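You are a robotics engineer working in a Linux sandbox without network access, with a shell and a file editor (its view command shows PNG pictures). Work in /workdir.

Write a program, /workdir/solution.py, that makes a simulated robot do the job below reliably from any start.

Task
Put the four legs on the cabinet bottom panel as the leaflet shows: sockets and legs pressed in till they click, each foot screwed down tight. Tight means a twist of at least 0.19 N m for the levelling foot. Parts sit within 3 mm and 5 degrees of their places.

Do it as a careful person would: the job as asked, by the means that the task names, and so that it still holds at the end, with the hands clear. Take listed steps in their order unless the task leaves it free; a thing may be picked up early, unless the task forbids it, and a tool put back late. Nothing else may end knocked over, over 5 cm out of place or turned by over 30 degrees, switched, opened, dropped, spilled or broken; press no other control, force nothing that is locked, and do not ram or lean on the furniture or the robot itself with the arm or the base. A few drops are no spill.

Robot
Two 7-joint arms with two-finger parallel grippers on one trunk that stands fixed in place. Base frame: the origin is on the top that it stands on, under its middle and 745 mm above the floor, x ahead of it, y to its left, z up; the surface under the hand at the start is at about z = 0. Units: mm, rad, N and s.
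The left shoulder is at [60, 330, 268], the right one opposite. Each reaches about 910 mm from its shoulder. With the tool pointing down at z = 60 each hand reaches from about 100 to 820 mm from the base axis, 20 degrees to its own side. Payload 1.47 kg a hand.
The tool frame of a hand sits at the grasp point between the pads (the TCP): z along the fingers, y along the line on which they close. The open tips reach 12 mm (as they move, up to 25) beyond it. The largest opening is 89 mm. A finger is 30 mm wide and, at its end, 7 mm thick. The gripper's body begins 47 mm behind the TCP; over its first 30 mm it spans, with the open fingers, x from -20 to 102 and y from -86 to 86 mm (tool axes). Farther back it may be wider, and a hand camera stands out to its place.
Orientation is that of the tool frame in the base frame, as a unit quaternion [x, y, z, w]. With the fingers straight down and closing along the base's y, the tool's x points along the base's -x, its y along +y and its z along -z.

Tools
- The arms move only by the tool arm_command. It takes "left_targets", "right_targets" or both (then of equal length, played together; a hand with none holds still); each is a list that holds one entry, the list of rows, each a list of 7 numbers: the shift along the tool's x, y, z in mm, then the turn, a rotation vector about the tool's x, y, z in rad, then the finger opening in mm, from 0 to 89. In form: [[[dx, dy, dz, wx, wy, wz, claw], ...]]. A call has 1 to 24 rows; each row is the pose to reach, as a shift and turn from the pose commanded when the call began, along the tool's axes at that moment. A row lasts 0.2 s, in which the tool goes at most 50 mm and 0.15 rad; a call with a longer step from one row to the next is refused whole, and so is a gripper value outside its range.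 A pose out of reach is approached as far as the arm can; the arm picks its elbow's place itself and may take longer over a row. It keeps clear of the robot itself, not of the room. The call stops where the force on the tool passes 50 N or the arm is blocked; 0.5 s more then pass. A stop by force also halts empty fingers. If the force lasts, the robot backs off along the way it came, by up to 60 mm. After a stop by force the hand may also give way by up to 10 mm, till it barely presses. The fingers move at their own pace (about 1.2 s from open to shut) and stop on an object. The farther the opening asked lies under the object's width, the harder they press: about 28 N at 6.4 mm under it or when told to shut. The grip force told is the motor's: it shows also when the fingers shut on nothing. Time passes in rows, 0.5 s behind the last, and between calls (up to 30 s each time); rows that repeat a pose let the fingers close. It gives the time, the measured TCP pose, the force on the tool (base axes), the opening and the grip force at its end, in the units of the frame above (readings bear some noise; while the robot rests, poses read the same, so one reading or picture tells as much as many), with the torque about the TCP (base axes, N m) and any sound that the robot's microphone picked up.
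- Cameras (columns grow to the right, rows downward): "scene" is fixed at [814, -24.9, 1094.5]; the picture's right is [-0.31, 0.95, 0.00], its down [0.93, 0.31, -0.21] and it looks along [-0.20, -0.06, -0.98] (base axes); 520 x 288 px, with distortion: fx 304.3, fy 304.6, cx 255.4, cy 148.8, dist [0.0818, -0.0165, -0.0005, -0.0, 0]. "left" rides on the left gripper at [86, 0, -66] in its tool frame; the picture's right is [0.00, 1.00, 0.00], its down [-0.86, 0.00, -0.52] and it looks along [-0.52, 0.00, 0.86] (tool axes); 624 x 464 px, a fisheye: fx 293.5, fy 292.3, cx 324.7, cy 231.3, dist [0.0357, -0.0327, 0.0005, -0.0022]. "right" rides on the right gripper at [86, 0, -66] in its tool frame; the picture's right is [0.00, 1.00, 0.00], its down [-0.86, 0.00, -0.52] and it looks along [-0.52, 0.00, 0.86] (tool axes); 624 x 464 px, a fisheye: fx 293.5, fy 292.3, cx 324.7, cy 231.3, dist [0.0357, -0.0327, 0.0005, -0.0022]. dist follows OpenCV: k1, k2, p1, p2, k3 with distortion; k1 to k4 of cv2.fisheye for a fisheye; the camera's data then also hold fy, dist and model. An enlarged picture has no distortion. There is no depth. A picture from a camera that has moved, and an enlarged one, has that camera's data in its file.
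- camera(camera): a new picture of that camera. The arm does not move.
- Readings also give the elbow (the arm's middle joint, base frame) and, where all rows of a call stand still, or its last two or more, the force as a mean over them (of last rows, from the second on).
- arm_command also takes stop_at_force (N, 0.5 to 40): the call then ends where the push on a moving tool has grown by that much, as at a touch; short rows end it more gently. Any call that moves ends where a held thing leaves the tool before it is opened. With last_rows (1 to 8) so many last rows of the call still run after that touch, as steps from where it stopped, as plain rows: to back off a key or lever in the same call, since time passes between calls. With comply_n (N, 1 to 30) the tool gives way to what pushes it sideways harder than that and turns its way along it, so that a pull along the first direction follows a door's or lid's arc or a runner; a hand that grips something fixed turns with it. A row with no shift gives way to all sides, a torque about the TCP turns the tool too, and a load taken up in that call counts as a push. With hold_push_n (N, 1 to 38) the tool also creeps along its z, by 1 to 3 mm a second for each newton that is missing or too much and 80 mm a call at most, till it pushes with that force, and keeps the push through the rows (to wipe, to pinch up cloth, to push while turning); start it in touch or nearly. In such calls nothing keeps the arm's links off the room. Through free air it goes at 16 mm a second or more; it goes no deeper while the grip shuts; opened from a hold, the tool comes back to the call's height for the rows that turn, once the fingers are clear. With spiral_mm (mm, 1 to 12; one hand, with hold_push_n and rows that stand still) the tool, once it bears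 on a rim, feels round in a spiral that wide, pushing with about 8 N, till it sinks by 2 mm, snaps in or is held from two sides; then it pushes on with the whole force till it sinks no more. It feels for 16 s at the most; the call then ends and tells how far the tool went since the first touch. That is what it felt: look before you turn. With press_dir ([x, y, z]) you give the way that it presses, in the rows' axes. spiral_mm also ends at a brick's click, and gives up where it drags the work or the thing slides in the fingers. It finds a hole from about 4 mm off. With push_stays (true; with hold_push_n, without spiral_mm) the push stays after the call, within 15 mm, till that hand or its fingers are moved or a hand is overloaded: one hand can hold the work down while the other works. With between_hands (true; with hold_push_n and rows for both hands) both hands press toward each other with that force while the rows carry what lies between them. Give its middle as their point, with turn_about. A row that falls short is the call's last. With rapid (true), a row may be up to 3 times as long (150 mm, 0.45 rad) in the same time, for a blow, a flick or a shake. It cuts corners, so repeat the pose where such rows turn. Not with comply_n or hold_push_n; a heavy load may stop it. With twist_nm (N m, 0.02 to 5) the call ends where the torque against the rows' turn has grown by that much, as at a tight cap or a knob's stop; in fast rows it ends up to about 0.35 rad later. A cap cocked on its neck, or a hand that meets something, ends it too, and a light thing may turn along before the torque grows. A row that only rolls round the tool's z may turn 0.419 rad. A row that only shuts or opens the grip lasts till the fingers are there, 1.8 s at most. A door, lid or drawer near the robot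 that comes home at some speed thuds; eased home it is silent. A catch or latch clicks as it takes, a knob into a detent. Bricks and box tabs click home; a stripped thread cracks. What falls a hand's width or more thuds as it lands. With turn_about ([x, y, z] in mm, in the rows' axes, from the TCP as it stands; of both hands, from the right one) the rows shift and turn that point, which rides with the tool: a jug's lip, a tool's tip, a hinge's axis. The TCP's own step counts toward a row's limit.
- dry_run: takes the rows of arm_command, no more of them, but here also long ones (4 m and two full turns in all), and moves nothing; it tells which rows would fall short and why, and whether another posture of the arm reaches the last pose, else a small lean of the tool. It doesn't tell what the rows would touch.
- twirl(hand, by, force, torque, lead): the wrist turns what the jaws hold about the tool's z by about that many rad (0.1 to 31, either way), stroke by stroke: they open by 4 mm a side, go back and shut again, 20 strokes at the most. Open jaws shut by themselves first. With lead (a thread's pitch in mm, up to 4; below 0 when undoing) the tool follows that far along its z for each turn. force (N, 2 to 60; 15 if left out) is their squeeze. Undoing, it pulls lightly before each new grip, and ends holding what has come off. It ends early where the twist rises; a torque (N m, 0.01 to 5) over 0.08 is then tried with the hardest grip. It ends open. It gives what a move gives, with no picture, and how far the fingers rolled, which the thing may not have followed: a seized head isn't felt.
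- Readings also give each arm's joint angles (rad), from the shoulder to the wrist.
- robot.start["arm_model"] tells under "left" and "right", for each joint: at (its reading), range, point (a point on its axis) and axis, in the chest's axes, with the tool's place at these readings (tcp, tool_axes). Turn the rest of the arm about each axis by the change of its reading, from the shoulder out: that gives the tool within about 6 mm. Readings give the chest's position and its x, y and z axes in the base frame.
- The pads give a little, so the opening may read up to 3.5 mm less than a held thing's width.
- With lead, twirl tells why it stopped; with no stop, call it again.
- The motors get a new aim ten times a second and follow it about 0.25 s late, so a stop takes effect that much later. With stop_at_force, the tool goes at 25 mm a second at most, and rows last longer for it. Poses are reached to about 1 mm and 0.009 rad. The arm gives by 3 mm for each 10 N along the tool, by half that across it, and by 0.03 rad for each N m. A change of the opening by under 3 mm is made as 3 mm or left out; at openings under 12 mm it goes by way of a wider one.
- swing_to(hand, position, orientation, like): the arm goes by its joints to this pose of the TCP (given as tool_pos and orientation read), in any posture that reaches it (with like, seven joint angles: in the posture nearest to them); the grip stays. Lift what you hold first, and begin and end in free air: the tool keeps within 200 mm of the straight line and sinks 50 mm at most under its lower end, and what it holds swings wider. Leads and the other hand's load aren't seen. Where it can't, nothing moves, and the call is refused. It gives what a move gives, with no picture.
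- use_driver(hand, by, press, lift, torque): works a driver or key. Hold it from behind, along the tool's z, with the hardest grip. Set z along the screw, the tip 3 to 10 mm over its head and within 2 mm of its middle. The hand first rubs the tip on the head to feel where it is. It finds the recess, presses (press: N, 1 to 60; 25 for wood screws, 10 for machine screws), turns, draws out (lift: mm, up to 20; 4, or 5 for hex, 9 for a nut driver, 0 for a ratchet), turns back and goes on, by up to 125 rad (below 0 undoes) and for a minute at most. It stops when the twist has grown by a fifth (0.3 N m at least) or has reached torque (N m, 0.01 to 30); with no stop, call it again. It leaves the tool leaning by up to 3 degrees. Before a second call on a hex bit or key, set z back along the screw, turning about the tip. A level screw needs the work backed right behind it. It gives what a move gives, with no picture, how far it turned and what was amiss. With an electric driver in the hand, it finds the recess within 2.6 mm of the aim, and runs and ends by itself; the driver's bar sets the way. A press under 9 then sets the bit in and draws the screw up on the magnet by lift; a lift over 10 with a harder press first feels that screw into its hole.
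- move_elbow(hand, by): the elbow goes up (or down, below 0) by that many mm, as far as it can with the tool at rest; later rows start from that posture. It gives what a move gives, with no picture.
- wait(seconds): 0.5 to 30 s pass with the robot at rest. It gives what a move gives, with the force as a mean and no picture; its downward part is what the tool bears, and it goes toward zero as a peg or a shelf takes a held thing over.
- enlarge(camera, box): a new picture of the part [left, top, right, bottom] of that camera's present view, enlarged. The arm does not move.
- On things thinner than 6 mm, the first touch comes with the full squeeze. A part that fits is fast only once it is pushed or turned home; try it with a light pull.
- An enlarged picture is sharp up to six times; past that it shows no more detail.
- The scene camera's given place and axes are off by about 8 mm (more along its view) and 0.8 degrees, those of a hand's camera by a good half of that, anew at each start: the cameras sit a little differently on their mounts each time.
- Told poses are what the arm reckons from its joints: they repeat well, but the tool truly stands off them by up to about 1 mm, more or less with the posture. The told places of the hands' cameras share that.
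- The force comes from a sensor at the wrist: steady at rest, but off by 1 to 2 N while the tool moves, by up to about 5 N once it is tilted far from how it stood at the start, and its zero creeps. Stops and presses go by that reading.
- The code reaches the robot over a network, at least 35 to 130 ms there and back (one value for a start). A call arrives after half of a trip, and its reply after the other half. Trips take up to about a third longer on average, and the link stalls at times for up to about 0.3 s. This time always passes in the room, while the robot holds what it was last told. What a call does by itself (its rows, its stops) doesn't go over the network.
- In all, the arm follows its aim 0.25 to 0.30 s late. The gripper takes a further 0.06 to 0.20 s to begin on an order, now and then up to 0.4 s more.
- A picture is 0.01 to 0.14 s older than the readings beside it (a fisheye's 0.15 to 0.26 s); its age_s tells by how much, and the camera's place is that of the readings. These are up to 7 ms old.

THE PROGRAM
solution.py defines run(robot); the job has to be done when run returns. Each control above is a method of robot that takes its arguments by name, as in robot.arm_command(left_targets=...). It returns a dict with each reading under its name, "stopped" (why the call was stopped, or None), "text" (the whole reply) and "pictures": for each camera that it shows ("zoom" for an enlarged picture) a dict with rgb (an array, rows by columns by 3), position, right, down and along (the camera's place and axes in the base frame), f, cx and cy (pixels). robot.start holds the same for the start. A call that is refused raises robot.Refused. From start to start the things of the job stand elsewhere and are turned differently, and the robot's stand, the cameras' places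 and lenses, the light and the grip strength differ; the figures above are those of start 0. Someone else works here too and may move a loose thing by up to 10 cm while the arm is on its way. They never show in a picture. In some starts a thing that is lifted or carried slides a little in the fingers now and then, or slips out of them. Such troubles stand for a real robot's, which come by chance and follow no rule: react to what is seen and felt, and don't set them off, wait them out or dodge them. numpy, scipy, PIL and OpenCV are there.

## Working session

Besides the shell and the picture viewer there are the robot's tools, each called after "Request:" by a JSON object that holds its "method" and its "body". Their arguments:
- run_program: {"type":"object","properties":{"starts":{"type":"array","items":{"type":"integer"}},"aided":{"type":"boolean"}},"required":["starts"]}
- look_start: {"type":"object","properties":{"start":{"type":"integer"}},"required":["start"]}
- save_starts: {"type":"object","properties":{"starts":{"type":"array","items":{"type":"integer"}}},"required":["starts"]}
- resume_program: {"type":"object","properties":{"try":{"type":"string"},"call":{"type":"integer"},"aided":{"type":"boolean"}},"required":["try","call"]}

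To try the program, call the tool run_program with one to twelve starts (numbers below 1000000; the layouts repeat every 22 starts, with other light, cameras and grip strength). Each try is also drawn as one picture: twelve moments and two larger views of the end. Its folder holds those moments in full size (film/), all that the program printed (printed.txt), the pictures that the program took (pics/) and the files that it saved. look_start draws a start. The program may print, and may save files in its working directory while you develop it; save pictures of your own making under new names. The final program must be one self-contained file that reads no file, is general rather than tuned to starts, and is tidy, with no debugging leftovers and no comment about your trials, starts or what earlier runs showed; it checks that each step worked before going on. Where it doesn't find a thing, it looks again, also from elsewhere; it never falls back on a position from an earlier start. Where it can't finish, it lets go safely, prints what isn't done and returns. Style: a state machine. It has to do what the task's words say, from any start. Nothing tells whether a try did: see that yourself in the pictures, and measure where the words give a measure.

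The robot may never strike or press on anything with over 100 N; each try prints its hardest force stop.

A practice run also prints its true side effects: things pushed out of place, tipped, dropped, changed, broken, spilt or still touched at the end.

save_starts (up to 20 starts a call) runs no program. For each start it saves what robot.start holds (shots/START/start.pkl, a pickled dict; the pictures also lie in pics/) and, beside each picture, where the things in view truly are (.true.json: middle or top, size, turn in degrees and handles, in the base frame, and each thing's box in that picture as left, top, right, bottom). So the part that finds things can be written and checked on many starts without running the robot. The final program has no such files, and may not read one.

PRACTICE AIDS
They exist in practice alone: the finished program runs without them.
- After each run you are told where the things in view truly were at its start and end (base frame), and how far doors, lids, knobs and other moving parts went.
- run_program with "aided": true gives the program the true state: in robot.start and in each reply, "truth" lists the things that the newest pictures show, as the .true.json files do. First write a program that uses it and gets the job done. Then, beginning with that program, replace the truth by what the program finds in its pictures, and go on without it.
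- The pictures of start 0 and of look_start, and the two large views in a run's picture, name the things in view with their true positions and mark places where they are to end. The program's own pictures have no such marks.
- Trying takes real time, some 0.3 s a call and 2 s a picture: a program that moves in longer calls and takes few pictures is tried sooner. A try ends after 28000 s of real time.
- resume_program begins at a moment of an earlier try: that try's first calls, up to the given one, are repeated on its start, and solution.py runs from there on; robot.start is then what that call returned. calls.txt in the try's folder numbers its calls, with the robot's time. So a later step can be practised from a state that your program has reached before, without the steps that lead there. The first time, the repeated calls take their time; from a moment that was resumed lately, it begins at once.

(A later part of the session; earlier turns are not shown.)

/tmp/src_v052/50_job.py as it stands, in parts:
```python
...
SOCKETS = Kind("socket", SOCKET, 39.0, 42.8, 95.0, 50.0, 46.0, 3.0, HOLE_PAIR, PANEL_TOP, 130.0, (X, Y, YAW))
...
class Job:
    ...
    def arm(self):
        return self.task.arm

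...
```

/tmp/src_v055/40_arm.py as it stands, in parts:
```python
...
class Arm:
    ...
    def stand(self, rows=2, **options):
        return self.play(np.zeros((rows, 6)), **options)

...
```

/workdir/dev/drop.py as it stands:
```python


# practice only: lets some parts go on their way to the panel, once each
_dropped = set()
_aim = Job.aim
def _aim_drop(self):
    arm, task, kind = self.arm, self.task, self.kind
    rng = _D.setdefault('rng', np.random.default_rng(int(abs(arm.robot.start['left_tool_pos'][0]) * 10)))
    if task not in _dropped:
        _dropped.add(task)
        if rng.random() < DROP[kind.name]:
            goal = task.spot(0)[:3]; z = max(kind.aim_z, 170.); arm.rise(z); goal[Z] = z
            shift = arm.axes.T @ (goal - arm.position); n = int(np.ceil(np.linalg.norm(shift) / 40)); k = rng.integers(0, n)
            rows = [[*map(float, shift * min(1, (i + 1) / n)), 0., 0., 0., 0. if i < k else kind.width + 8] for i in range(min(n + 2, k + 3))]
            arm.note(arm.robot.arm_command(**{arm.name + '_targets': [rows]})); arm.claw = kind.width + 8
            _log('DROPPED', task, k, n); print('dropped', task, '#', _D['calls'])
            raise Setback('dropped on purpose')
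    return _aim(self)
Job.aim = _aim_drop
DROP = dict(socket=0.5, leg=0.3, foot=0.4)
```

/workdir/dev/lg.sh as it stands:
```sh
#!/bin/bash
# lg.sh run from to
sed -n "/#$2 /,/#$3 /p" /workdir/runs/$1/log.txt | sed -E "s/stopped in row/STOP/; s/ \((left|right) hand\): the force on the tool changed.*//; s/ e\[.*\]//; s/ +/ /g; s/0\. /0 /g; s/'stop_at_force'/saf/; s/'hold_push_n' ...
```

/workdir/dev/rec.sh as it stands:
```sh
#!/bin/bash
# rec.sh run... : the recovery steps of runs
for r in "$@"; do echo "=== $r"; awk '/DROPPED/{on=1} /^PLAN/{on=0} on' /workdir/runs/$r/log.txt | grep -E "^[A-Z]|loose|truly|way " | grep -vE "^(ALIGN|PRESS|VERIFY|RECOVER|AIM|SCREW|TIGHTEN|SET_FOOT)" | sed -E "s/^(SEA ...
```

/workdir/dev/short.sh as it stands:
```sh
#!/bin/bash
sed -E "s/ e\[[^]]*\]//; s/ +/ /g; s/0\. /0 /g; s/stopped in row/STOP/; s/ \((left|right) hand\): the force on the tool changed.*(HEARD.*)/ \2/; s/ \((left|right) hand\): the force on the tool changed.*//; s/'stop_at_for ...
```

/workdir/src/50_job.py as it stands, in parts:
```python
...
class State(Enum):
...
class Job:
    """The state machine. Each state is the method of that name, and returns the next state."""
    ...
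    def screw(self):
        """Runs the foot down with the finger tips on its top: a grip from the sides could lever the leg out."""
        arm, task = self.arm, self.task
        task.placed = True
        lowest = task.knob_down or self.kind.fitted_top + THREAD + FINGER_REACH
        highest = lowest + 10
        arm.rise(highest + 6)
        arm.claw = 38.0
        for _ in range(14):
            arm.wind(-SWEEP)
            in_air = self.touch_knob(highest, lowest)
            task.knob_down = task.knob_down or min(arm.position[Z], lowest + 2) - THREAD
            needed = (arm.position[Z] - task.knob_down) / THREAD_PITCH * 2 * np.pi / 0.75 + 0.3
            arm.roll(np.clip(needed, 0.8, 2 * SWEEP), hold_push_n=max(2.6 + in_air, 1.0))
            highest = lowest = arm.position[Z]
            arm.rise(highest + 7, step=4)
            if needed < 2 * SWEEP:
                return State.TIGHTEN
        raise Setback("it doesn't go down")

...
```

```bash
cd /workdir; dev/rec.sh 056_start23 | head -24; dev/lg.sh 056_start23 126 143 210 | dev/short.sh 210
```

```text
=== 056_start23

DROPPED the far left socket 2 4
SEARCH | loose [578.19 61.41 26.14] tilt 34 yaw -183 share 0.55 ev 101 | truly [[578.0, 62.0, 27.0], 91.0, 35)]
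INSPECT | loose [576.97 61.56 24.85] tilt 34 yaw -183 share 0.53 ev 93 | truly [[578.0, 62.0, 27.0], 91.0, 35)]
PICK_UP | way [0] of 65 [578.77 74.09 46.88] yaw 75 lean -24
SET_DOWN | way [0] of 185 [ 482.66 -110.02 63.22] yaw -0 lean 10
INSPECT | loose [ 497. -109.37 35.28] tilt 0 yaw 108 share 0.78 ev 206 | truly [[498.0, -109.0, 38.0], 18.0, 0)]
GRIP
SET_DOWN | way [0] of 180 [ 478.25 -109.92 68.24] yaw -0 lean -6
SETBACK stopped in row 4 (left hand): the held thing left the tool; the commanded pose is now the measured one
SET_DOWN | way [0] of 180 [ 478.25 -109.92 68.24] yaw -0 lean -6
SETBACK it can't be set down
FIND
SEARCH | loose [ 480.21 -109.28 33.79] tilt 1 yaw 118 share 0.70 ev 180 | truly [[481.0, -110.0, 38.0], 28.0, 0)]
INSPECT | loose [ 480.14 -109.45 33.56] tilt 1 yaw -63 share 0.64 ev 147 | truly [[481.0, -110.0, 38.0], 28.0, 0)]
GRIP
DROPPED the near left socket 1 8
FIND
SEARCH | loose [531.32 178.47 39.4 ] tilt 2 yaw 3 share 0.65 ev 154 | loose [354.56 57.22 71.45] tilt 134 yaw -6 share 0.34 ev 9 | truly [[531.0, 178.0, 42.0], 94.0, 0)]
INSPECT | loose [530.94 179.04 40.28] tilt 1 yaw 4 share 0.65 ev 147 | truly [[531.0, 178.0, 42.0], 94.0, 0)]
PICK_UP | way [0] of 84 [530.52 179.05 65.77] yaw 4 lean 1
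SET_DOWN | way [0] of 176 [ 482.78 -110.23 63.35] yaw -0 lean -0
INSPECT | loose [ 481.92 -110.54 35.43] tilt 0 yaw -0 share 0.74 ev 188 | truly [[483.0, -110.0, 38.0], 91.0, 0)]
 #126 197.3 l n3 [ -0.13 0.1 -80.2 0 0 0 0 ] -> [497.2, -108.6, 169.4] tilt[-3 2] F[0.1, 0.4, -0.4] T[-0.04, 0.02, 0.0] g42.7 j7 -0.40 
 #127 200.2 l n12 [-77.48 -95.92 -0.58 0 0 -1.26 0 ] -> [566.1, -6.3, 170.8] tilt[-2 -2] F[0.3, 0.2, -0.3] T[-0.04, 0.05, 0.0] g42.7 j7 0.56 
 #128 201.4 l n3 [ 0.11 -0.02 40.8 0 0 0 0 ] -> [565.8, -6.3, 129.1] tilt[-4 -2] F[0.3, 0.4, -0.1] T[-0.05, 0.04, -0.01] g42.7 j7 0.56 
 #129 look 32 left [('leg socket', [566.0, -7.0, 107.0], 91.0, 0)]
 held moved [-0.11 0.51 0.18] [0.6 0 0 ] share 0.86
 locate ['HOLE_PAIR'] [564.51 -4.93 18. ] [-0.67 0 0 ] moved [-1.61 1.43 0 ] share 1.00
ALIGN the far left socket
 #130 202.8 l n3 [-1.05 -1.51 62.38 0 0 0.02 0 ] -> [565.2, -5.4, 67.7] tilt[ 2 -4] F[0.3, -0.3, 0.3] T[-0.09, 0.02, -0.01] g42.7 j7 0.55 
 #131 204.1 l n4 [-0.7 -0.48 0.98 0 0 0 0 ] -> [564.2, -5.5, 67.8] tilt[ 2 -6] F[1.1, -1.4, 2.3] T[-0.12, 0.02, -0.01] g42.7 j7 0.55 
 #132 205.5 l n4 [ 0.3 -0.61 1.08 0 0 0 0 ] -> [564.5, -5.6, 67.5] tilt[ 4 -6] F[0.1, -2.2, 3.9] T[-0.15, -0.03, -0.01] g42.7 j7 0.55 
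 #133 206.9 l n4 [-0.01 -0.7 0.78 0 0 0 0 ] -> [564.5, -5.7, 67.5] tilt[ 4 -6] F[-0.5, -2.2, 5.4] T[-0.1, 0.02, -0.03] g42.7 j7 0.55 
 #134 208.2 l n4 [-0.01 -0.8 0.78 0 0 0 0 ] -> [564.4, -5.5, 67.5] tilt[ 6 -10] F[0.0, -3.2, 5.9] T[-0.17, -0.02, -0.04] g42.7 j7 0.55 
 #135 look 33 left [('leg socket', [572.0, -6.0, 37.0], 57.0, 6)]
 held moved [ 5.54 -0.43 -7.84] [ 2.48 -5.7 0 ] share 0.62
SET_DOWN the far left socket
 #136 211.8 l n8 [ 1.15 1.86 -187.49 0 0 0 0 ] -> [565.8, -3.7, 251.0] tilt[ 0 -4] F[0.3, 0.3, -0.1] T[-0.05, 0.05, -0.01] g42.7 j7 0.55 
 #137 213.3 l n5 [-80.36 108.44 -3.57 0 0 0 0 ] -> [482.2, -110.2, 255.1] tilt[ 0 -4] F[0.4, 0.5, -0.3] T[-0.07, 0.08, -0.02] g42.7 j7 0.79 
 way [0] of 180 [ 478.25 -109.92 68.24] yaw -0 lean -6
 #139 214.3 l n2 [-3.96 -0.18 0.1 0 -0.1 -0.03 0 ] -> [478.6, -110.3, 254.7] tilt[-102 -2] F[0.7, 0.4, -0.4] T[-0.06, 0.1, 0.0] g42.7 j7 0.78 
 #140 215.5 l n8 [ 17.01 -0.77 169.61 0 0 -0.01 0 ] -> [478.2, -108.9, 169.1] tilt[-104 2] F[0.4, 0.8, -0.4] T[-0.11, 0.08, 0.0] g24.5 j7 0.78 STOP 4 (left hand): the held thing left the tool; the commanded pos
SETBACK STOP 4 (left hand): the held thing left the tool; the commanded pose is now the measured one
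RECOVER the far left socket
SET_DOWN the far left socket
 #141 217.0 l n4 [ -8.92 -0.18 -85.44 0 0 0 0 ] -> [477.8, -108.6, 255.2] tilt[-104 2] F[0.4, 0.3, -0.3] T[-0.04, 0.07, -0.01] g0.0 j7 0.79 
 #142 218.0 l n2 [0 0 0 0 0.1 0 0 ] -> [477.4, -108.7, 255.0] tilt[0 0] F[0.3, 0.5, 0.0] T[-0.07, 0.04, -0.01] g0.0 j7 0.83 
 way [0] of 180 [ 478.25 -109.92 68.24] yaw -0 lean -6
SETBACK it can't be set down
RECOVER the far left socket
 #144 219.4 l n2 [ 0 0 0 0 0 0 16.] -> [477.5, -108.9, 255.3] tilt[2 0] F[0.5, 0.5, 0.0] T[-0.07, 0.07, -0.01] g16.1 j7 0.83 
 #145 221.4 l n2 [ 0 0 0 0 0 0 76.] -> [477.5, -108.9, 255.3] tilt[2 0] F[0.4, 0.4, 0.0] T[-0.05, 0.06, -0.01] g76.3 j7 0.83 
FIND the far left socket
 #146 223.7 l n8 [ 102.25 -251.45 55.5 0 0 -0.04 76. ] -> [580.1, 143.5, 199.9] tilt[-2 2] F[0.5, 0.3, 0.0] T[-0.05, 0.08, -0.01] g76.3 j7 0.37 
 #147 224.9 l n3 [-1.13 0.64 74.9 0 0 0 76. ] -> [578.7, 142.6, 124.4] tilt[-4 2] F[0.5, 0.3, 0.1] T[-0.04, 0.06, -0.01] g76.3 j7 0.36 
 #148 look 34 left 
 locate ['SOCKET'] [581.37 135.75 50 ] [2.75 0 0 ] moved [ 2.52 -7.21 0 ] share 0.04
 #149 227.0 l n5 [ -0.69 -0.37 -175.6 0 0 0 76. ] -> [577.9, 142.4, 300.2] tilt[-2 2] F[0.6, 0.3, -0.5] T[-0.04, 0.08, -0.01] g76.3 j7 0.38 
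 #150 228.3 l n4 [-91.41 -37.43 0.46 0 0 0.04 76. ] -> [485.2, 176.2, 300.1] tilt[0 2] F[0.6, 0.6, 0.1] T[-0.1, 0.06, 0.0] g76.3 j7 0.35 
 #151 look 35 left [('foot', [484.0, 138.0, 27.0], 93.0, 0), ('leg holder', [481.0, 184.0, 11.0], 93.0, 0)]
 boards [(array([482.57, 184.73, 23.68, 0.04]), np.float64(0.94)), (array([640.68, 191.98, 23.99, 0.05]), np.float64(0.49)), (array([304.44, 176.18, 24.2 , 0.05]), np.float64(0.27))]
 #152 231.2 l n5 [ 94.33 33.37 100.03 0 0 -0.04 76. ] -> [579.5, 142.8, 200.0] tilt[ 0 -2] F[0.7, 0.4, 0.1] T[-0.07, 0.09, -0.01] g76.3 j7 0.38 
 #153 232.3 l n3 [ 0.05 -0.38 75. 0 0 0 76. ] -> [579.6, 143.4, 124.7] tilt[0 0] F[0.5, 0.5, 0.0] T[-0.06, 0.07, -0.01] g76.3 j7 0.36 
 #154 look 36 left 
 locate ['SOCKET'] [580.92 135.48 50 ] [1.3 0 0 ] moved [ 1.39 -7.56 0 ] share 0.05
SEARCH the far left socket
 #155 234.5 l n5 [ 0 0 -175.3 0 0 0 76. ] -> [578.9, 143.2, 299.5] tilt[0 0] F[0.5, 0.6, -0.8] T[-0.09, 0.07, 0.0] g76.3 j7 0.38 
 #156 236.8 l n8 [-130.85 245.91 -0.5 0 0 0.05 76. ] -> [459.9, -108.6, 299.9] tilt[4 0] F[0.6, 0.6, 0.0] T[-0.08, 0.08, 0.0] g76.3 j7 0.85 
 #157 look 37 left [('leg socket', [481.0, -110.0, 38.0], 28.0, 0)]
 #158 238.4 l n5 [ 99.94 -80.1 0.3 0 0 0 76. ] -> [560.4, -28.7, 300.2] tilt[ 4 -2] F[0.5, 0.6, 0.0] T[-0.08, 0.06, -0.01] g76.3 j7 0.63 
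 #159 look 38 left 
 #160 239.9 l n4 [-69.94 87.82 0.1 0 0 0 76. ] -> [489.3, -116.9, 300.1] tilt[4 0] F[0.6, 0.5, 0.0] T[-0.07, 0.09, -0.01] g76.3 j7 0.83 
 #161 look 39 left [('leg socket', [481.0, -110.0, 38.0], 28.0, 0)]
 loose [ 480.21 -109.28 33.79] tilt 1 yaw 118 share 0.70 ev 180
 truly [('leg socket', [481.0, -110.0, 38.0], 28.0, 0)]
INSPECT the far left socket
 #162 271.3 l n4 [-69.35 -7.48 59.82 0 0 0 76. ] -> [420.3, -109.0, 240.1] tilt[2 2] F[0.5, 0.4, 0.2] T[-0.06, 0.07, -0.01] g76.3 j7 0.91 
 #163 look 40 left 
 #164 273.0 l n5 [ 99.59 -80.12 0.46 0 0 0 76. ] -> [521.1, -28.6, 240.0] tilt[0 0] F[0.6, 0.5, 0.2] T[-0.06, 0.08, 0.0] g76.3 j7 0.67 
 #165 look 41 left 
 #166 274.6 l n4 [-49.46 105.6 0 0 0 0 76. ] -> [470.3, -134.5, 239.7] tilt[2 2] F[0.6, 0.7, 0.3] T[-0.11, 0.09, 0.0] g76.3 j7 0.87 
 #167 look 42 left [('bottom panel', [485.0, -175.0, 9.0], 90.0, 0)]
 loose [ 480.14 -109.45 33.56] tilt 1 yaw -63 share 0.64 ev 147
 truly [('leg socket', [481.0, -110.0, 38.0], 28.0, 0)]
 #168 283.6 l n11 [ 9.71 -24.79 39.77 0 0 1.09 76. ] -> [480.9, -109.1, 200.3] tilt[4 2] F[0.6, 0.6, 0.3] T[-0.09, 0.08, 0.0] g76.3 j7 -0.20 
 #169 284.7 l n3 [ 0.21 1.2 68.3 0 0 0 76. ] -> [479.2, -109.4, 131.1] tilt[2 3] F[0.5, 0.4, 0.3] T[-0.05, 0.08, 0.0] g76.3 j7 -0.20 
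 #170 look 43 left [('leg socket', [481.0, -110.0, 38.0], 28.0, 0)]
 locate ['SOCKET'] [ 480.63 -109.02 57. ] [-62.39 0 0 ] moved [0.44 0.65 0 ] share 0.79
GRIP the far left socket
 #171 286.0 l n3 [ 0.42 -1.31 40.1 0 0 0 76. ] -> [480.6, -109.3, 91.2] tilt[5 4] F[0.6, 0.7, 0.4] T[-0.11, 0.09, -0.02] g76.3 j7 -0.19 
 #172 288.2 l n8 [ 0.04 0.19 31.2 0 0 0 76. ] {saf: 6} -> [481.0, -109.6, 60.3] tilt[4 2] F[0.7, 0.5, 0.5] T[-0.09, 0.11, 0.0] g76.3 j7 -0.18 
 #173 look 44 left [('leg socket', [481.0, -110.0, 38.0], 28.0, 0)]
 locate ['SOCKET'] [ 480.61 -108.91 56.53] [-62.86 0 0 ] moved [-0.02 0.11 -0.47] share 0.87
 #174 290.6 l n2 [0 0 0 0 0 0 0.] -> [480.9, -109.4, 60.1] tilt[4 2] F[0.4, 0.6, 0.7] T[-0.1, 0.08, 0.0] g42.7 j7 -0.18 
 #175 291.9 l n3 [ -0.01 -0.13 -30 0 0 0 0 ] -> [480.8, -109.8, 90.1] tilt[-1 5] F[0.7, 0.6, -0.1] T[-0.08, 0.11, -0.01] g42.7 j7 -0.19 
AIM the far left socket
 #176 292.9 l n2 [ -0.44 -0.11 -79.9 0 0 0 0 ] -> [479.9, -108.8, 169.9] tilt[-2 4] F[0.6, 0.4, -0.3] T[-0.04, 0.1, 0.0] g42.7 j7 -0.20 
 #177 295.6 l n10 [ -52.89 -123.09 0.09 0 0 -1.08 0 ] -> [565.8, -5.6, 170.6] tilt[-2 0] F[0.5, 0.5, 0.0] T[-0.06, 0.08, -0.01] g42.7 j7 0.57 
 #178 296.7 l n3 [-1.22 -0.65 40.6 0 0 -0.01 0 ] -> [564.6, -5.0, 130.0] tilt[-2 0] F[0.6, 0.5, 0.1] T[-0.08, 0.09, -0.01] g42.7 j7 0.58 
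 #179 look 45 left [('leg socket', [565.0, -5.0, 107.0], 90.0, 0)]
 held moved [-0.09 -0.22 0.11] [-0.01 0 0 ] share 0.89
 locate ['HOLE_PAIR'] [564.58 -4.99 18. ] [-0.67 0 0 ] moved [ 0.07 -0.06 0 ] share 1.00
ALIGN the far left socket
 #180 298.1 l n3 [ 0.66 -0.29 63. 0 0 0 0 ] -> [564.9, -4.8, 66.5] tilt[-2 0] F[0.4, 0.5, 0.0] T[-0.08, 0.06, 0.01] g42.7 j7 0.58 
 #181 look 46 left [('leg socket', [565.0, -5.0, 44.0], 90.0, 0)]
 held moved [0.14 0.13 0.31] [0.09 0 0 ] share 0.87
PRESS_SOCKET the far left socket
 #182 300.2 l n10 [ 0.04 -0 19.81 0 0 0 0 ] {saf: 4} -> [564.7, -4.9, 57.8] tilt[-2 0] F[1.2, 0.3, -1.1] T[-0.13, 0.03, 0.0] g42.7 j7 0.58 STOP 7
 #183 301.8 l n5 [0 0 0 0 0 0 0.] {push: 8, 'comply_n': 1.5} -> [564.4, -4.9, 56.6] tilt[ 2 -2] F[-0.7, 1.6, 6.5] T[-0.09, 0.09, -0.01] g42.7 j7 0.58 
 #184 303.8 l n7 [0 0 0 0 0 0 0.] {push: 16, 'comply_n': 1.5} -> [564.5, -5.1, 53.9] tilt[2 2] F[-0.9, 1.0, 15.3] T[-0.04, 0.11, -0.04] g42.7 j7 0.58 
 #185 305.8 l n7 [0 0 0 0 0 0 0.] {push: 28, 'comply_n': 1.5} -> [565.0, -5.1, 46.3] tilt[ 8 -2] F[-2.0, 1.9, 26.3] T[0.13, 0.3, 0.06] g42.7 j7 0.58 HEARD snap
 #186 307.8 l n2 [ 0 0 0 0 0 0 62.8] -> [564.6, -4.9, 46.3] tilt[6 0] F[0.4, 0.6, 0.4] T[-0.08, 0.07, 0.0] g62.6 j7 0.58 
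VERIFY the far left socket
 #187 308.7 l n1 [ 0.27 -0 -45. 0 0 0 62.8 ] -> [559.3, -1.0, 71.0] tilt[-10 8] F[0.5, 0.6, 0.5] T[-0.09, 0.07, 0.01] g62.6 j7 0.58 
 #188 309.6 l n2 [ -0.35 -0.28 -35. 0 0 0 62.8 ] -> [559.6, -1.1, 105.8] tilt[-10 8] F[0.4, 0.7, 0.1] T[-0.1, 0.08, 0.0] g62.6 j7 0.58 
 #189 310.6 l n2 [ 4.85 3.74 -15.28 -0.01 0.01 0.01 62.8 ] -> [564.1, -5.2, 121.0] tilt[2 2] F[0.2, 0.5, 0.1] T[-0.08, 0.03, -0.01] g62.6 j7 0.58 
 #190 look 47 left [('leg socket', [565.0, -5.0, 27.0], 90.0, 0)]
 locate ['SOCKET'] [564.53 -4.8 45.15] [-0.5 0 0 ] moved [-0.05 0.18 -0.85] share 0.80
PLAN the far left socket
FIND the near left socket
 #191 311.9 l n2 [ 0.16 -0.16 -79. 0 0 0 76. ] -> [564.8, -5.3, 200.3] tilt[4 0] F[0.5, 0.4, 0.4] T[-0.07, 0.07, 0.0] g75.9 j7 0.58 
 #192 314.0 l n8 [ 6.76 -240.38 0.33 0 0 -0.06 76. ] -> [574.7, 235.5, 200.1] tilt[4 0] F[0.5, 0.6, 0.1] T[-0.1, 0.05, 0.0] g75.9 j7 0.21 
 #193 315.2 l n3 [ 0.38 0.58 75.1 0 0 0 76. ] -> [574.4, 234.7, 124.5] tilt[2 0] F[0.1, 0.5, 0.1] T[-0.07, 0.02, 0.0] g75.9 j7 0.20 
 #194 look 48 left [('leg socket', [573.0, 236.0, 31.0], 93.0, 0)]
 locate ['SOCKET'] [572.09 236.34 50 ] [2.6 0 0 ] moved [-3.31 1.4 0 ] share 0.76
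GRIP the near left socket
 #195 316.5 l n3 [-2.31 -1.74 40.5 0 0 0 76. ] -> [572.7, 236.3, 83.8] tilt[4 0] F[0.5, 0.6, 0.2] T[-0.1, 0.09, -0.01] g75.9 j7 0.19 
 #196 318.7 l n8 [-0.12 -0 30.8 0 0 0 76. ] {saf: 6} -> [572.1, 236.6, 53.4] tilt[4 0] F[0.3, 0.7, 0.1] T[-0.1, 0.04, -0.01] g75.9 j7 0.18 
 #197 look 49 left [('leg socket', [573.0, 236.0, 31.0], 93.0, 0)]
 locate ['SOCKET'] [572.27 235.72 49.87] [2.52 0 0 ] moved [ 0.18 -0.62 -0.13] share 0.91
 #198 320.6 l n2 [0 0 0 0 0 0 0.] -> [572.1, 236.4, 53.6] tilt[4 0] F[0.4, 0.6, 0.4] T[-0.11, 0.06, -0.01] g42.7 j7 0.18 
 #199 321.8 l n3 [ 0.12 0 -30 0 0 0 0 ] -> [572.3, 236.1, 83.0] tilt[4 0] F[0.6, 0.4, -0.2] T[-0.06, 0.08, 0.0] g42.7 j7 0.19 
 #200 323.1 l n3 [ 0.35 0.01 -87. 0 0 0 0 ] -> [572.8, 236.7, 170.8] tilt[4 0] F[0.2, 0.6, -0.3] T[-0.09, 0.04, 0.0] g42.7 j7 0.20 
 #201 324.4 l n4 [-89.3 116.15 0.05 0 0 0 50.8 ] -> [488.6, 116.6, 169.9] tilt[-2 2] F[0.4, 0.5, 0.0] T[-0.08, 0.07, -0.01] g50.8 j7 0.51 HEARD thud
DROPPED the near left socket 1 8
RECOVER the near left socket
 #202 325.6 l n2 [ 0 0 0 0 0 0 66.8] -> [489.6, 116.2, 170.7] tilt[-2 2] F[0.3, 0.5, 0.1] T[-0.08, 0.05, 0.0] g66.8 j7 0.51 
 #203 327.0 l n4 [ -0.16 -0.17 -84.3 0 0 0 66.8 ] -> [488.5, 116.6, 254.8] tilt[-2 2] F[0.3, 0.6, 0.1] T[-0.07, 0.06, -0.01] g66.8 j7 0.51 
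 #204 328.3 l n2 [ 0 0 0 0 0 0 76.] -> [488.6, 116.5, 255.0] tilt[-2 2] F[0.3, 0.6, 0.0] T[-0.08, 0.05, 0.0] g75.9 j7 0.51 
FIND the near left socket
 #205 329.9 l n5 [ 92.5 -114.03 55.05 0 0 0 76. ] -> [576.4, 234.8, 199.7] tilt[-2 0] F[0.3, 0.6, 0.4] T[-0.08, 0.04, 0.0] g75.9 j7 0.21 
 #206 331.1 l n3 [-0.83 -0.18 74.7 0 0 0 76. ] -> [574.7, 234.9, 125.0] tilt[-2 2] F[0.3, 0.4, 0.2] T[-0.06, 0.05, 0.0] g75.9 j7 0.21 
 #207 look 50 left 
 locate ['SOCKET'] [583.04 235.35 50 ] [2.4 0 0 ] moved [7.63 0.41 0 ] share 0.02
 #208 333.2 l n5 [ -0.34 -0.36 -175. 0 0 0 76. ] -> [574.4, 234.7, 299.4] tilt[-2 2] F[0.2, 0.1, -0.3] T[-0.02, 0.04, 0.01] g75.9 j7 0.22 
 #209 334.6 l n4 [-92.12 54.44 -0.53 0 0 0.05 76. ] -> [485.5, 176.4, 300.9] tilt[4 0] F[0.1, 0.6, 0.3] T[-0.09, 0.02, 0.0] g75.9 j7 0.35 
 #210 look 51 left [('foot', [484.0, 138.0, 27.0], 93.0, 0), ('leg holder', [481.0, 184.0, 11.0], 93.0, 0)]
 boards [(array([481.29, 184.66, 23.1 , 0.05]), np.float64(0.92)), (array([636.26, 191.44, 23.43, 0.04]), np.float64(0.46)), (array([303.34, 177. , 23.55, 0.04]), np.float64(0.27))]
 #211 337.3 l n5 [ 88.1 -58.67 101.25 0 0 -0.05 76. ] -> [573.2, 235.2, 199.2] tilt[0 2] F[-0.1, 0.5, 0.6] T[-0.08, 0.0, 0.0] g75.9 j7 0.22 
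 #212 338.5 l n3 [ 0.91 0.5 74.2 0 0 0 76. ] -> [573.8, 234.4, 124.6] tilt[-2 2] F[0.3, 0.6, 0.3] T[-0.08, 0.03, 0.0] g75.9 j7 0.19 
 #213 look 52 left 
 locate ['SOCKET'] [575.89 227.37 50 ] [-2.7 0 0 ] moved [ 1.77 -7.52 0 ] share 0.05
SEARCH the near left socket
 #214 340.6 l n5 [ -0.34 -0.36 -175.4 0 0 0 76. ] -> [573.5, 234.9, 299.5] tilt[-2 2] F[0.3, 0.6, -0.4] T[-0.08, 0.04, -0.01] g75.9 j7 0.21 
 #215 342.4 l n6 [-118.82 112.96 -0.5 0 0 0.05 76. ] -> [460.0, 116.0, 300.7] tilt[4 2] F[0.3, 0.8, 0.3] T[-0.11, 0.05, 0.0] g75.9 j7 0.50 
 #216 look 53 left [('foot', [484.0, 138.0, 27.0], 93.0, 0)]
 #217 344.0 l n5 [100.32 -80.2 1.26 0 0 0 76. ] -> [561.1, 197.0, 299.4] tilt[0 2] F[0.2, 0.6, 0.0] T[-0.08, 0.02, 0.0] g75.9 j7 0.25 
 #218 look 54 left [('leg socket', [531.0, 178.0, 42.0], 94.0, 0)]
 #219 345.9 l n6 [ -1.42 160.4 -0.92 0 0 0 76. ] -> [559.1, 35.9, 300.1] tilt[0 2] F[0.3, 0.5, -0.1] T[-0.09, 0.04, -0.01] g75.9 j7 0.54 
 #220 look 55 left [('leg socket', [565.0, -5.0, 27.0], 90.0, 0)]
< truncated lines 163-922 >
... -1.51 
TIGHTEN the far right foot
 #768 1197.3 r n4 [ 0 0 0 0 0 1.49 68. ] -> [562.8, -343.6, 179.7] tilt[ -2 -12] F[0.3, -0.1, 0.0] T[0.02, 0.05, 0.01] g68.2 j7 -0.02 
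 #769 1198.3 r n2 [ 0.64 0.95 -0.54 0.01 0 0 68. ] -> [563.9, -345.3, 180.0] tilt[ 2 -6] F[0.6, -0.2, 0.0] T[0.03, 0.09, 0.01] g68.2 j7 -0.04 
 #770 1200.5 r n8 [-0.06 -0.18 30.75 0 0 0 68. ] {saf: 3} -> [563.6, -345.0, 149.6] tilt[ 2 -6] F[0.6, 0.0, 0.0] T[0.02, 0.1, 0.01] g68.2 j7 -0.04 
 #771 1201.4 r n2 [ 0 0 0 0 0 0 68.] -> [563.7, -345.0, 149.6] tilt[ 2 -6] F[0.6, 0.3, -0.2] T[-0.02, 0.1, 0.01] g68.2 j7 -0.04 
 #772 look 150 right [('leg', [564.0, -345.0, 79.0], 90.0, 0), ('foot', [564.0, -345.0, 129.0], 112.0, 0)]
 off centre -0.46
 locate ['FOOT'] [ 563.95 -344.99 150.06] [0 0 0.] moved [ 0.51 -0.04 -0.19] share 0.87
 #773 1202.9 r n4 [ 0.15 -0.37 0 0 0 0 68. ] -> [564.2, -344.3, 149.6] tilt[ 2 -6] F[0.5, -0.3, 0.0] T[0.06, 0.09, 0.02] g68.2 j7 -0.04 
 #774 look 151 right [('leg', [564.0, -345.0, 79.0], 90.0, 0), ('foot', [564.0, -345.0, 129.0], 112.0, 0)]
 off centre 0.43
 locate ['FOOT'] [ 564.18 -345.11 150.31] [0 0 0.] moved [ 0.74 -0.16 0.06] share 0.87
 #775 1204.4 r n4 [-0.01 0.34 0 0 0 0 68. ] -> [564.2, -344.9, 149.7] tilt[ 2 -6] F[0.6, 0.0, 0.0] T[0.02, 0.09, 0.0] g68.2 j7 -0.04 
 #776 look 152 right [('leg', [564.0, -345.0, 79.0], 90.0, 0), ('foot', [564.0, -345.0, 129.0], 112.0, 0)]
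 off centre -0.45
 locate ['FOOT'] [ 564.08 -344.98 150.14] [0 0 0.] moved [ 0.64 -0.02 -0.11] share 0.89
 #777 1205.9 r n4 [-0.07 -0.36 0 0 0 0 68. ] -> [564.0, -344.6, 149.6] tilt[ 2 -6] F[0.5, 0.0, -0.1] T[0.01, 0.07, 0.0] g68.2 j7 -0.04 
 #778 look 153 right [('leg', [564.0, -345.0, 79.0], 90.0, 0), ('foot', [564.0, -345.0, 129.0], 112.0, 0)]
 off centre -0.12
 locate ['FOOT'] [ 564.01 -345.05 150.13] [0 0 0.] moved [ 0.57 -0.09 -0.12] share 0.89
 #779 1207.2 r n2 [ 0 0 0 0 0 0 60.] -> [564.2, -344.2, 149.5] tilt[-6 0] F[0.4, 0.0, 0.2] T[0.01, 0.06, 0.0] g60.5 j7 -0.04 
 #780 1208.2 r n2 [ 0 0 0 0 0 0 57.] -> [564.2, -344.2, 149.4] tilt[-6 0] F[0.3, 0.0, 0.3] T[0.0, 0.05, 0.01] g57.0 j7 -0.04 
 #781 1209.5 r n2 [0 0 0 0 0 0 0.] -> [564.1, -344.6, 149.4] tilt[-4 6] F[0.3, -0.2, 0.4] T[0.02, 0.1, 0.0] g55.6 j7 -0.05 HEARD pop
 #782 1210.9 r n2 [ 0 0 0 0 0 0 75.3] -> [564.1, -344.6, 149.4] tilt[-4 6] F[0.2, -0.1, 0.1] T[0.03, 0.04, 0.01] g75.2 j7 -0.05 HEARD snap
 #783 1211.9 r n2 [ -0.13 -0.2 -32.85 0 0 0 75.3 ] -> [563.7, -344.4, 182.1] tilt[-2 6] F[0.5, -0.1, 0.0] T[0.02, 0.08, 0.0] g75.2 j7 -0.04 
TIGHTEN the far right foot
 #784 1212.9 r n2 [-0.26 0.16 1.85 -0.01 0 0 68. ] -> [563.8, -344.4, 180.3] tilt[ 2 -8] F[0.4, -0.2, 0.1] T[0.04, 0.07, 0.01] g67.9 j7 -0.03 
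 #785 1215.0 r n8 [-0.06 -0.25 31.05 0 0 0 68. ] {saf: 3} -> [563.3, -344.1, 149.6] tilt[ 2 -8] F[0.6, -0.2, 0.3] T[0.04, 0.1, 0.0] g67.9 j7 -0.03 
 #786 1216.0 r n2 [ 0 0 0 0 0 0 68.] -> [563.2, -344.1, 149.8] tilt[ 2 -8] F[0.5, -0.2, 0.0] T[0.05, 0.09, 0.01] g67.9 j7 -0.03 
 #787 look 154 right [('leg', [564.0, -345.0, 79.0], 90.0, 0), ('foot', [564.0, -345.0, 129.0], 111.0, 0)]
 off centre 0.12
 locate ['FOOT'] [ 564.09 -344.76 149.72] [0 0 0.] moved [ 0.65 0.2 -0.53] share 0.88
 #788 1217.3 r n2 [ 0 0 0 0 0 0 60.] -> [563.2, -344.1, 149.7] tilt[ 2 -8] F[0.7, -0.3, 0.1] T[0.06, 0.13, 0.01] g59.8 j7 -0.04 
 #789 1218.3 r n2 [ 0 0 0 0 0 0 57.] -> [563.2, -344.1, 149.7] tilt[ 2 -8] F[0.4, 0.0, 0.2] T[0.02, 0.09, 0.01] g57.0 j7 -0.04 
 #790 1219.7 r n2 [0 0 0 0 0 0 0.] -> [563.3, -344.2, 150.0] tilt[ 2 -6] F[0.4, -0.3, 0.3] T[0.04, 0.1, 0.03] g55.6 j7 -0.04 
 #791 1220.4 r n1 [0 0 0 0 0 0.05 0 ] -> [563.3, -344.2, 149.9] tilt[ 2 -6] F[0.3, -0.5, 0.1] T[0.02, 0.06, 0.16] g55.6 j7 0.01 
 #792 1221.2 r n1 [0 0 0 0 0 0.05 0 ] -> [563.3, -344.1, 149.9] tilt[ 2 -8] F[0.3, -0.7, 0.0] T[0.05, 0.06, 0.2] g55.6 j7 0.05 
 #793 1222.0 r n1 [0 0 0 0 0 0.05 0 ] -> [563.3, -344.1, 149.9] tilt[ 1 -8] F[0.3, -0.6, 0.4] T[0.03, 0.07, 0.25] g55.6 j7 0.10 
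 #794 1222.7 r n1 [0 0 0 0 0 0.05 0 ] -> [563.3, -344.1, 149.9] tilt[ 1 -6] F[0.6, -0.6, 0.0] T[0.04, 0.09, 0.27] g55.6 j7 0.15 
 #795 1224.1 r n2 [ 0 0 0 0 0 0 75.3] -> [563.3, -344.1, 149.8] tilt[ 1 -8] F[0.6, 0.1, -0.1] T[-0.01, 0.1, 0.01] g75.2 j7 0.16 
 #796 1225.1 r n2 [ 0.09 0.25 -32.45 0 0 0 75.3 ] -> [563.6, -343.9, 182.3] tilt[ 1 -8] F[0.5, -0.1, -0.4] T[0.01, 0.09, 0.0] g75.2 j7 0.16 
VERIFY the far right foot
 #797 1226.0 r n2 [ 0.08 0.22 -27.95 0 0 0 75.3 ] -> [563.3, -344.5, 209.5] tilt[ 1 -8] F[0.5, -0.3, -0.1] T[0.04, 0.07, 0.0] g75.2 j7 0.16 
 #798 1226.8 r n1 [ 0 0 0 0 0 -0.2 75.3] -> [563.3, -344.6, 209.4] tilt[ 2 -8] F[0.5, -0.2, -0.1] T[0.04, 0.09, 0.0] g75.2 j7 -0.03 
 #799 1227.8 r n2 [ 0.17 0.48 -15.85 0.01 0 0 75.3 ] -> [563.6, -345.4, 225.6] tilt[-2 4] F[0.3, 0.0, -0.1] T[0.0, 0.05, 0.0] g75.2 j7 -0.04 
 #800 look 155 right [('leg', [564.0, -345.0, 79.0], 90.0, 0), ('foot', [564.0, -345.0, 129.0], 101.0, 0)]
 locate ['FOOT'] [ 563.93 -344.34 149.25] [0.26 0 0 ] moved [ 0.49 0.62 -1. ] share 0.95
PLAN the far right foot
FIND the near right foot
 #801 1230.1 r n8 [-69.29 236.96 24.79 0 0 -0.05 76. ] -> [495.7, -582.2, 200.1] tilt[-2 8] F[0.4, -0.1, 0.1] T[0.02, 0.07, 0.0] g75.2 j7 -0.62 
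 #802 1231.2 r n3 [-0.37 0.92 76.6 -0.01 0 0 76. ] -> [494.5, -582.3, 123.0] tilt[ 0 -2] F[0.5, 0.3, 0.1] T[-0.05, 0.09, 0.01] g75.2 j7 -0.64 
 #803 look 156 right [('foot', [495.0, -583.0, 27.0], 93.0, 0)]
 locate ['FOOT'] [ 495.08 -582.43 48.5 ] [3.04 0 0 ] moved [-0.13 0.11 0 ] share 0.90
GRIP the near right foot
 #804 1232.5 r n3 [ 0.57 0.08 40.5 0 0 0 76. ] -> [495.6, -583.3, 82.6] tilt[ 0 -2] F[0.5, -0.1, -0.1] T[0.01, 0.08, 0.01] g75.2 j7 -0.66 
 #805 1234.9 r n9 [ 0 -0.07 33.6 0 0 0 76. ] {saf: 6} -> [495.8, -583.3, 49.3] tilt[ 0 -2] F[0.4, -0.3, 0.0] T[0.05, 0.08, 0.02] g75.2 j7 -0.68 
 #806 1236.3 r n4 [-0.68 -0.91 0.3 0 0 0 76. ] -> [495.0, -582.7, 49.5] tilt[ 0 -2] F[0.5, 0.0, -0.2] T[0.01, 0.08, 0.01] g75.2 j7 -0.68 
 #807 look 157 right [('foot', [495.0, -583.0, 27.0], 93.0, 0)]
 locate ['FOOT'] [ 494.97 -582.84 48.39] [3.04 0 0 ] moved [-0.11 -0.42 -0.11] share 0.86
 #808 1238.5 r n2 [0 0 0 0 0 0 0.] -> [495.6, -582.2, 49.7] tilt[ 2 -4] F[0.0, 0.1, 2.2] T[0.05, 0.11, 0.0] g55.6 j7 -0.68 
 #809 1239.6 r n3 [ 0.06 0.12 -30 0 0 0 0 ] -> [495.1, -581.5, 78.8] tilt[ 2 -4] F[0.7, -0.3, -0.4] T[0.06, 0.1, 0.01] g55.6 j7 -0.66 
 #810 1241.2 r n4 [ 0.26 0.55 -136.2 0 0 0 0 ] -> [495.1, -581.8, 215.5] tilt[ 2 -4] F[0.6, -0.1, -0.4] T[0.03, 0.09, 0.01] g55.6 j7 -0.60 
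 #811 1243.0 r n6 [ -67.12 -206.47 -0.53 0 0 0 63.3 ] -> [416.6, -379.4, 215.0] tilt[-2 -8] F[0.4, 0.1, -0.2] T[-0.01, 0.08, 0.0] g63.3 j7 -0.17 HEARD thud
DROPPED the near right foot 3 7
RECOVER the near right foot
 #812 1244.3 r n2 [ 0 0 0 0 0 0 79.3] -> [417.0, -379.7, 214.9] tilt[-2 -6] F[0.7, -0.1, 0.0] T[0.02, 0.12, 0.01] g79.1 j7 -0.17 
 #813 1245.3 r n2 [ -0.09 0.24 -40.1 0 0 0 79.3 ] -> [416.9, -379.8, 255.0] tilt[-2 -6] F[0.6, 0.0, -0.5] T[0.0, 0.11, 0.0] g79.1 j7 -0.17 
 #814 1246.0 r n1 [ 0 0 0 0 0 0.06 79.3 ] -> [417.2, -379.7, 255.1] tilt[-2 -6] F[0.3, -0.3, 0.1] T[0.05, 0.05, 0.01] g79.1 j7 -0.12 
 #815 1247.0 r n2 [ 0 0 0 0 0 0 76.] -> [417.2, -379.7, 255.0] tilt[-2 -6] F[0.4, -0.3, 0.0] T[0.05, 0.06, 0.0] g76.3 j7 -0.12 
FIND the near right foot
 #816 1249.1 r n7 [ 78.53 202.34 56.06 0.01 0 -0.06 76. ] -> [495.2, -583.1, 199.7] tilt[-4 -2] F[0.5, -0.3, 0.2] T[0.06, 0.1, 0.01] g76.3 j7 -0.61 
 #817 1250.2 r n3 [ 0.34 -0.71 76.2 0 0 -0.01 76. ] -> [495.3, -581.3, 123.3] tilt[-4 -2] F[0.5, -0.3, 0.0] T[0.05, 0.09, 0.01] g76.3 j7 -0.64 
 #818 look 158 right [('leg holder', [492.0, -537.0, 11.0], 93.0, 0)]
 locate ['FOOT'] [ 499.71 -580.85 48.5 ] [3.04 0 0 ] moved [4.5 1.68 0 ] share 0.00
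 #819 1251.9 r n5 [ -0.72 0.33 -176.7 0 0 0 76. ] -> [494.5, -581.2, 300.2] tilt[-4 -2] F[0.8, -0.2, -0.3] T[0.04, 0.13, 0.01] g76.3 j7 -0.60 
 #820 1253.1 r n3 [ -6.24 -56.34 0.12 0 0 0.06 76. ] -> [485.2, -525.5, 299.5] tilt[-2 0] F[0.7, -0.6, 0.0] T[0.09, 0.13, 0.01] g76.3 j7 -0.43 
 #821 look 159 right [('leg holder', [492.0, -537.0, 11.0], 93.0, 0)]
 boards [(array([ 492.74, -536.32, 21.76, 0.05]), np.float64(0.97)), (array([ 344.11, -544.43, 22.15, 0.06]), np.float64(0.22)), (array([ 614.6 , -502.34, 8.34, 0.33]), np.float64(0.11))]
 #822 1255.6 r n4 [ 9.79 56.83 99.48 0 0 -0.05 76. ] -> [494.9, -583.0, 200.3] tilt[-2 0] F[0.4, -0.4, 0.0] T[0.08, 0.08, 0.01] g76.3 j7 -0.61 
 #823 1256.8 r n3 [ 0.53 -0.72 76.8 0 0 -0.01 76. ] -> [494.8, -581.9, 123.5] tilt[ 0 -2] F[0.3, -0.1, -0.1] T[0.01, 0.06, 0.01] g76.3 j7 -0.64 
 #824 look 160 right [('leg holder', [492.0, -537.0, 11.0], 93.0, 0)]
 locate ['FOOT'] [ 499.91 -578.73 48.5 ] [3.12 0 0 ] moved [4.66 3.53 0 ] share 0.00
SEARCH the near right foot
 #825 1258.4 r n5 [ -0.01 0.35 -176.5 0 0 0 76. ] -> [495.0, -582.2, 300.3] tilt[ 2 -4] F[0.5, -0.3, -0.2] T[0.07, 0.09, 0.01] g76.3 j7 -0.59 
 #826 1260.4 r n7 [ -24.01 -204.39 -0.57 0 0 0.05 76. ] -> [460.2, -379.9, 301.3] tilt[0 0] F[0.2, -0.2, 0.1] T[0.04, 0.05, 0.0] g76.3 j7 -0.12 
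 #827 look 161 right 
 #828 1262.2 r n5 [ 99.96 -80.3 1.3 0 0 0 76. ] -> [560.2, -299.4, 299.8] tilt[0 0] F[0.4, -0.3, -0.1] T[0.05, 0.07, 0.02] g76.3 j7 0.06 
 #829 look 162 right 
 #830 1264.1 r n6 [ -0.84 160 -0.2 0 0 0 76. ] -> [559.7, -460.3, 300.0] tilt[0 0] F[0.5, -0.3, -0.1] T[0.04, 0.08, 0.01] g76.3 j7 -0.27 
 #831 look 163 right 
 loose [ 440.73 -425.16 32.72] tilt 150 yaw 19 share 0.61 ev 108
 loose [ 687.77 -373.86 26.7 ] tilt 82 yaw 91 share 0.43 ev 23
 truly [('foot', [441.0, -425.0, 32.0], -99.0, 150)]
INSPECT the near right foot
 #832 1272.6 r n6 [-149.63 -35.44 60 0 0 0 76. ] -> [409.4, -424.1, 239.3] tilt[0 0] F[0.5, -0.4, -0.1] T[0.07, 0.09, 0.0] g76.3 j7 -0.24 
 #833 look 164 right [('foot', [441.0, -425.0, 32.0], -99.0, 150)]
 #834 1275.1 r n5 [100.91 -78.54 -0.7 0 0 0 76. ] -> [510.5, -345.5, 240.7] tilt[0 0] F[0.4, -0.2, 0.1] T[0.04, 0.08, 0.0] g76.3 j7 -0.04 
 #835 look 165 right 
 #836 1277.5 r n5 [ -1.14 159.66 0.7 0 0 0 76. ] -> [510.0, -505.1, 239.7] tilt[0 0] F[0.5, -0.3, 0.2] T[0.04, 0.09, 0.02] g76.3 j7 -0.38 
 #837 look 166 right [('leg holder', [492.0, -537.0, 11.0], 93.0, 0)]
 loose [ 440.48 -424.49 31.57] tilt 148 yaw 18 share 0.65 ev 117
 loose [ 470.88 -434.31 30.72] tilt 93 yaw -160 share 0.30 ev 1
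 truly [('foot', [441.0, -425.0, 32.0], -99.0, 150)]
PICK_UP the near right foot
 #838 1281.1 r n1 [ 0 0 -15.3 0 0 0 71. ] -> [509.8, -505.4, 255.4] tilt[0 0] F[0.2, -0.3, -0.2] T[0.06, 0.04, 0.01] g71.0 j7 -0.38 
 #839 1282.5 r n4 [-68.02 -70.1 0.4 0 0 0 71. ] -> [441.5, -434.9, 255.1] tilt[ 0 -2] F[0.6, -0.3, 0.0] T[0.05, 0.09, 0.0] g71.0 j7 -0.25 
 way none of 0
SEARCH the near right foot
 #840 1283.5 r n2 [ -0 0.09 -44.9 0 0 0 76. ] -> [441.4, -434.8, 299.7] tilt[0 0] F[0.4, 0.0, -0.4] T[0.02, 0.07, 0.0] g76.3 j7 -0.25 
 #841 1285.4 r n7 [ 19.54 -235.32 -0.3 0 0 0 76. ] -> [460.6, -199.7, 300.7] tilt[-2 -2] F[0.2, -0.4, 0.1] T[0.06, 0.05, 0.01] g76.3 j7 0.27 
 #842 look 167 right [('bottom panel', [484.0, -175.0, 9.0], 90.0, 0)]
 #843 1287.9 r n5 [ 99.72 -79.9 0.34 0 0 0 76. ] -> [559.9, -120.5, 300.1] tilt[-2 -2] F[0.2, 0.1, -0.1] T[-0.01, 0.05, 0.01] g76.3 j7 0.45 
 #844 look 168 right 
 #845 1290.3 r n5 [ -0.22 158.9 0.42 0 0 0 76. ] -> [560.6, -278.8, 299.3] tilt[-2 0] F[0.5, -0.4, 0.1] T[0.07, 0.1, 0.01] g76.3 j7 0.11 
 #846 look 169 right 
 loose [ 342. -202.73 46.54] tilt 46 yaw -85 share 0.54 ev 73
 loose [ 350.67 -280.96 70.99] tilt 91 yaw 180 share 0.41 ev 24
 truly [('foot', [441.0, -425.0, 32.0], -99.0, 150)]
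INSPECT the near right foot
 #847 1298.0 r n6 [-150.18 -76.67 59.6 0 0 0 76. ] -> [409.6, -202.7, 239.5] tilt[ 0 -2] F[0.5, -0.1, 0.1] T[0.03, 0.1, 0.01] g76.3 j7 0.25 
 #848 look 170 right 
 #849 1299.8 r n5 [100.56 -79.77 -0.66 0 0 0 76. ] -> [510.0, -121.8, 241.0] tilt[-2 -2] F[0.6, 0.1, 0.1] T[0.0, 0.09, 0.01] g76.3 j7 0.46 
 #850 look 171 right 
 #851 1301.7 r n6 [ -0.64 160.93 1.32 0 0 0 76. ] -> [509.7, -283.2, 239.0] tilt[0 0] F[0.7, -0.2, 0.1] T[0.05, 0.12, 0.0] g76.3 j7 0.09 
 #852 look 172 right 
 loose [ 352.14 -212.04 58.65] tilt 56 yaw -85 share 0.40 ev 28
 truly [('foot', [441.0, -425.0, 32.0], -99.0, 150)]
SEARCH the near right foot
 #853 1304.7 r n2 [ 0 0 -61. 0 0 0 76.] -> [509.5, -283.1, 299.6] tilt[0 0] F[0.5, -0.6, -0.3] T[0.1, 0.09, 0.01] g76.3 j7 0.09 
 #854 1307.1 r n9 [-50.05 276.2 -0.4 0 0 0 76. ] -> [460.4, -559.8, 300.1] tilt[0 0] F[0.6, -0.3, -0.1] T[0.05, 0.1, 0.0] g76.3 j7 -0.52 
 #855 look 173 right [('leg holder', [492.0, -537.0, 11.0], 93.0, 0)]
 #856 1308.9 r n5 [ 99.76 -80.2 0.1 0 0 0 76. ] -> [560.5, -478.8, 300.0] tilt[0 0] F[0.5, -0.2, 0.0] T[0.05, 0.1, 0.01] g76.3 j7 -0.30 
 #857 look 174 right 
 #858 1310.3 r n4 [-0.85 87.52 0 0 0 0 76. ] -> [559.7, -567.0, 300.3] tilt[0 0] F[0.4, -0.1, 0.2] T[0.03, 0.09, 0.0] g76.3 j7 -0.46 
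 #859 look 175 right 
 loose [ 688.88 -528.88 23. ] tilt 81 yaw 91 share 0.43 ev 22
 loose [ 686.09 -579.74 42.54] tilt 81 yaw 91 share 0.35 ev 8
 truly [('foot', [441.0, -425.0, 32.0], -99.0, 150)]
SEARCH the near right foot
 #860 1319.1 r n4 [-74.62 -41.83 0.3 0 0 0 76. ] -> [485.0, -524.6, 299.2] tilt[0 0] F[0.5, -0.4, -0.1] T[0.08, 0.1, 0.0] g76.3 j7 -0.43 
 #861 1321.0 l n6 [-24.79 194.55 0.67 0.01 0 0 76. ] -> [459.5, -20.5, 299.8] tilt[-2 0] F[-1.0, 1.3, 0.4] T[-0.16, -0.14, -0.01] g75.2 j7 0.77 
 #862 look 176 left 
 #863 1322.7 l n5 [100.5 -81.1 -0.4 0 0 0 76. ] -> [560.3, 61.2, 300.1] tilt[-4 0] F[-0.9, 1.2, 0.4] T[-0.15, -0.12, 0.0] g75.2 j7 0.55 
 #864 look 177 left 
 #865 1324.5 l n5 [-29.95 135.14 0.22 0 0 0 76. ] -> [529.9, -74.3, 299.4] tilt[-2 0] F[-1.0, 1.4, 0.5] T[-0.18, -0.15, 0.0] g75.2 j7 0.80 
 #866 look 178 left 
 loose [340.19 71.86 46.87] tilt 54 yaw -86 share 0.39 ev 20
 loose [644.31 27.2 29.81] tilt 90 yaw -75 share 0.36 ev 16
 truly [('foot', [441.0, -425.0, 32.0], -99.0, 150)]
SEARCH the near right foot
 #867 1332.2 l n8 [ -69.9 -234.9 -0.46 0 0 0 76. ] -> [460.6, 160.8, 300.7] tilt[-2 0] F[-0.8, 1.2, 0.5] T[-0.16, -0.1, 0.0] g75.2 j7 0.38 
 #868 look 179 left [('leg holder', [481.0, 184.0, 11.0], 93.0, 0)]
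 #869 1333.7 l n4 [ 99.51 -53.18 0.5 0 0 0 76. ] -> [559.7, 214.3, 300.2] tilt[-4 0] F[-0.9, 1.2, 0.3] T[-0.16, -0.13, 0.0] g75.2 j7 0.24 
 #870 look 180 left 
 #871 1335.3 l n5 [ 0.03 133.7 0.2 0 0 0 76. ] -> [559.8, 80.0, 300.0] tilt[-4 2] F[-0.8, 1.2, 0.4] T[-0.16, -0.11, -0.01] g75.2 j7 0.50 
 #872 look 181 left 
 loose [687.09 104.28 40.17] tilt 83 yaw 90 share 0.49 ev 37
 loose [367.17 224.94 30.4 ] tilt 76 yaw 131 share 0.36 ev 15
 truly [('foot', [441.0, -425.0, 32.0], -99.0, 150)]
GIVE_UP the near right foot
 #873 1342.3 l n2 [ 0 0 0 0 0 0 89.] -> [559.8, 80.5, 300.0] tilt[-4 0] F[-0.8, 1.2, 0.4] T[-0.16, -0.11, -0.01] g88.9 j7 0.50 
 #874 1343.7 l n2 [ 0 0 0 0 0 0 76.] -> [559.8, 80.5, 300.0] tilt[-4 0] F[-0.8, 1.3, 0.3] T[-0.18, -0.11, -0.01] g75.9 j7 0.50 
PARK the near right foot
 #875 1345.8 l n4 [-74.8 -93.71 0.3 0 0 0 76. ] -> [484.8, 173.0, 300.5] tilt[-2 0] F[-1.0, 1.3, 0.1] T[-0.19, -0.14, 0.0] g75.9 j7 0.34 
```

```bash
cd /workdir; cat > dev/lg.sh <<'E'
#!/bin/bash
# lg.sh run from to
awk -v a=$2 -v b=$3 'match($0,/#[0-9]+ /){n=substr($0,RSTART+1,RLENGTH-2)+0} n>=a&&n<=b' /workdir/runs/$1/log.txt | /workdir/dev/short.sh ${4:-200} | head -90
E
python3 - <<'E'
p='src/50_job.py'; s=open(p).read()
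s=s.replace('''        arm, task = self.arm, self.task
        if self.hold and arm.holding and not task.placed:''','''        arm, task = self.arm, self.task
        arm.stand()
        if self.hold and arm.holding and not task.placed:''')
open(p,'w').write(s)
E
cat dev/drop.py > dev/drop_s.py; cat >> dev/drop_s.py <<'E'
DROP = dict(socket=1.0, leg=0, foot=0)
_plan = Job.plan
def _plan_s(self):
    st = _plan(self)
    return State.PARK if self.kind is not SOCKETS else st
Job.plan = _plan_s
E
dev/build.sh dev/drop_s.py
```

```text
(no output)
```

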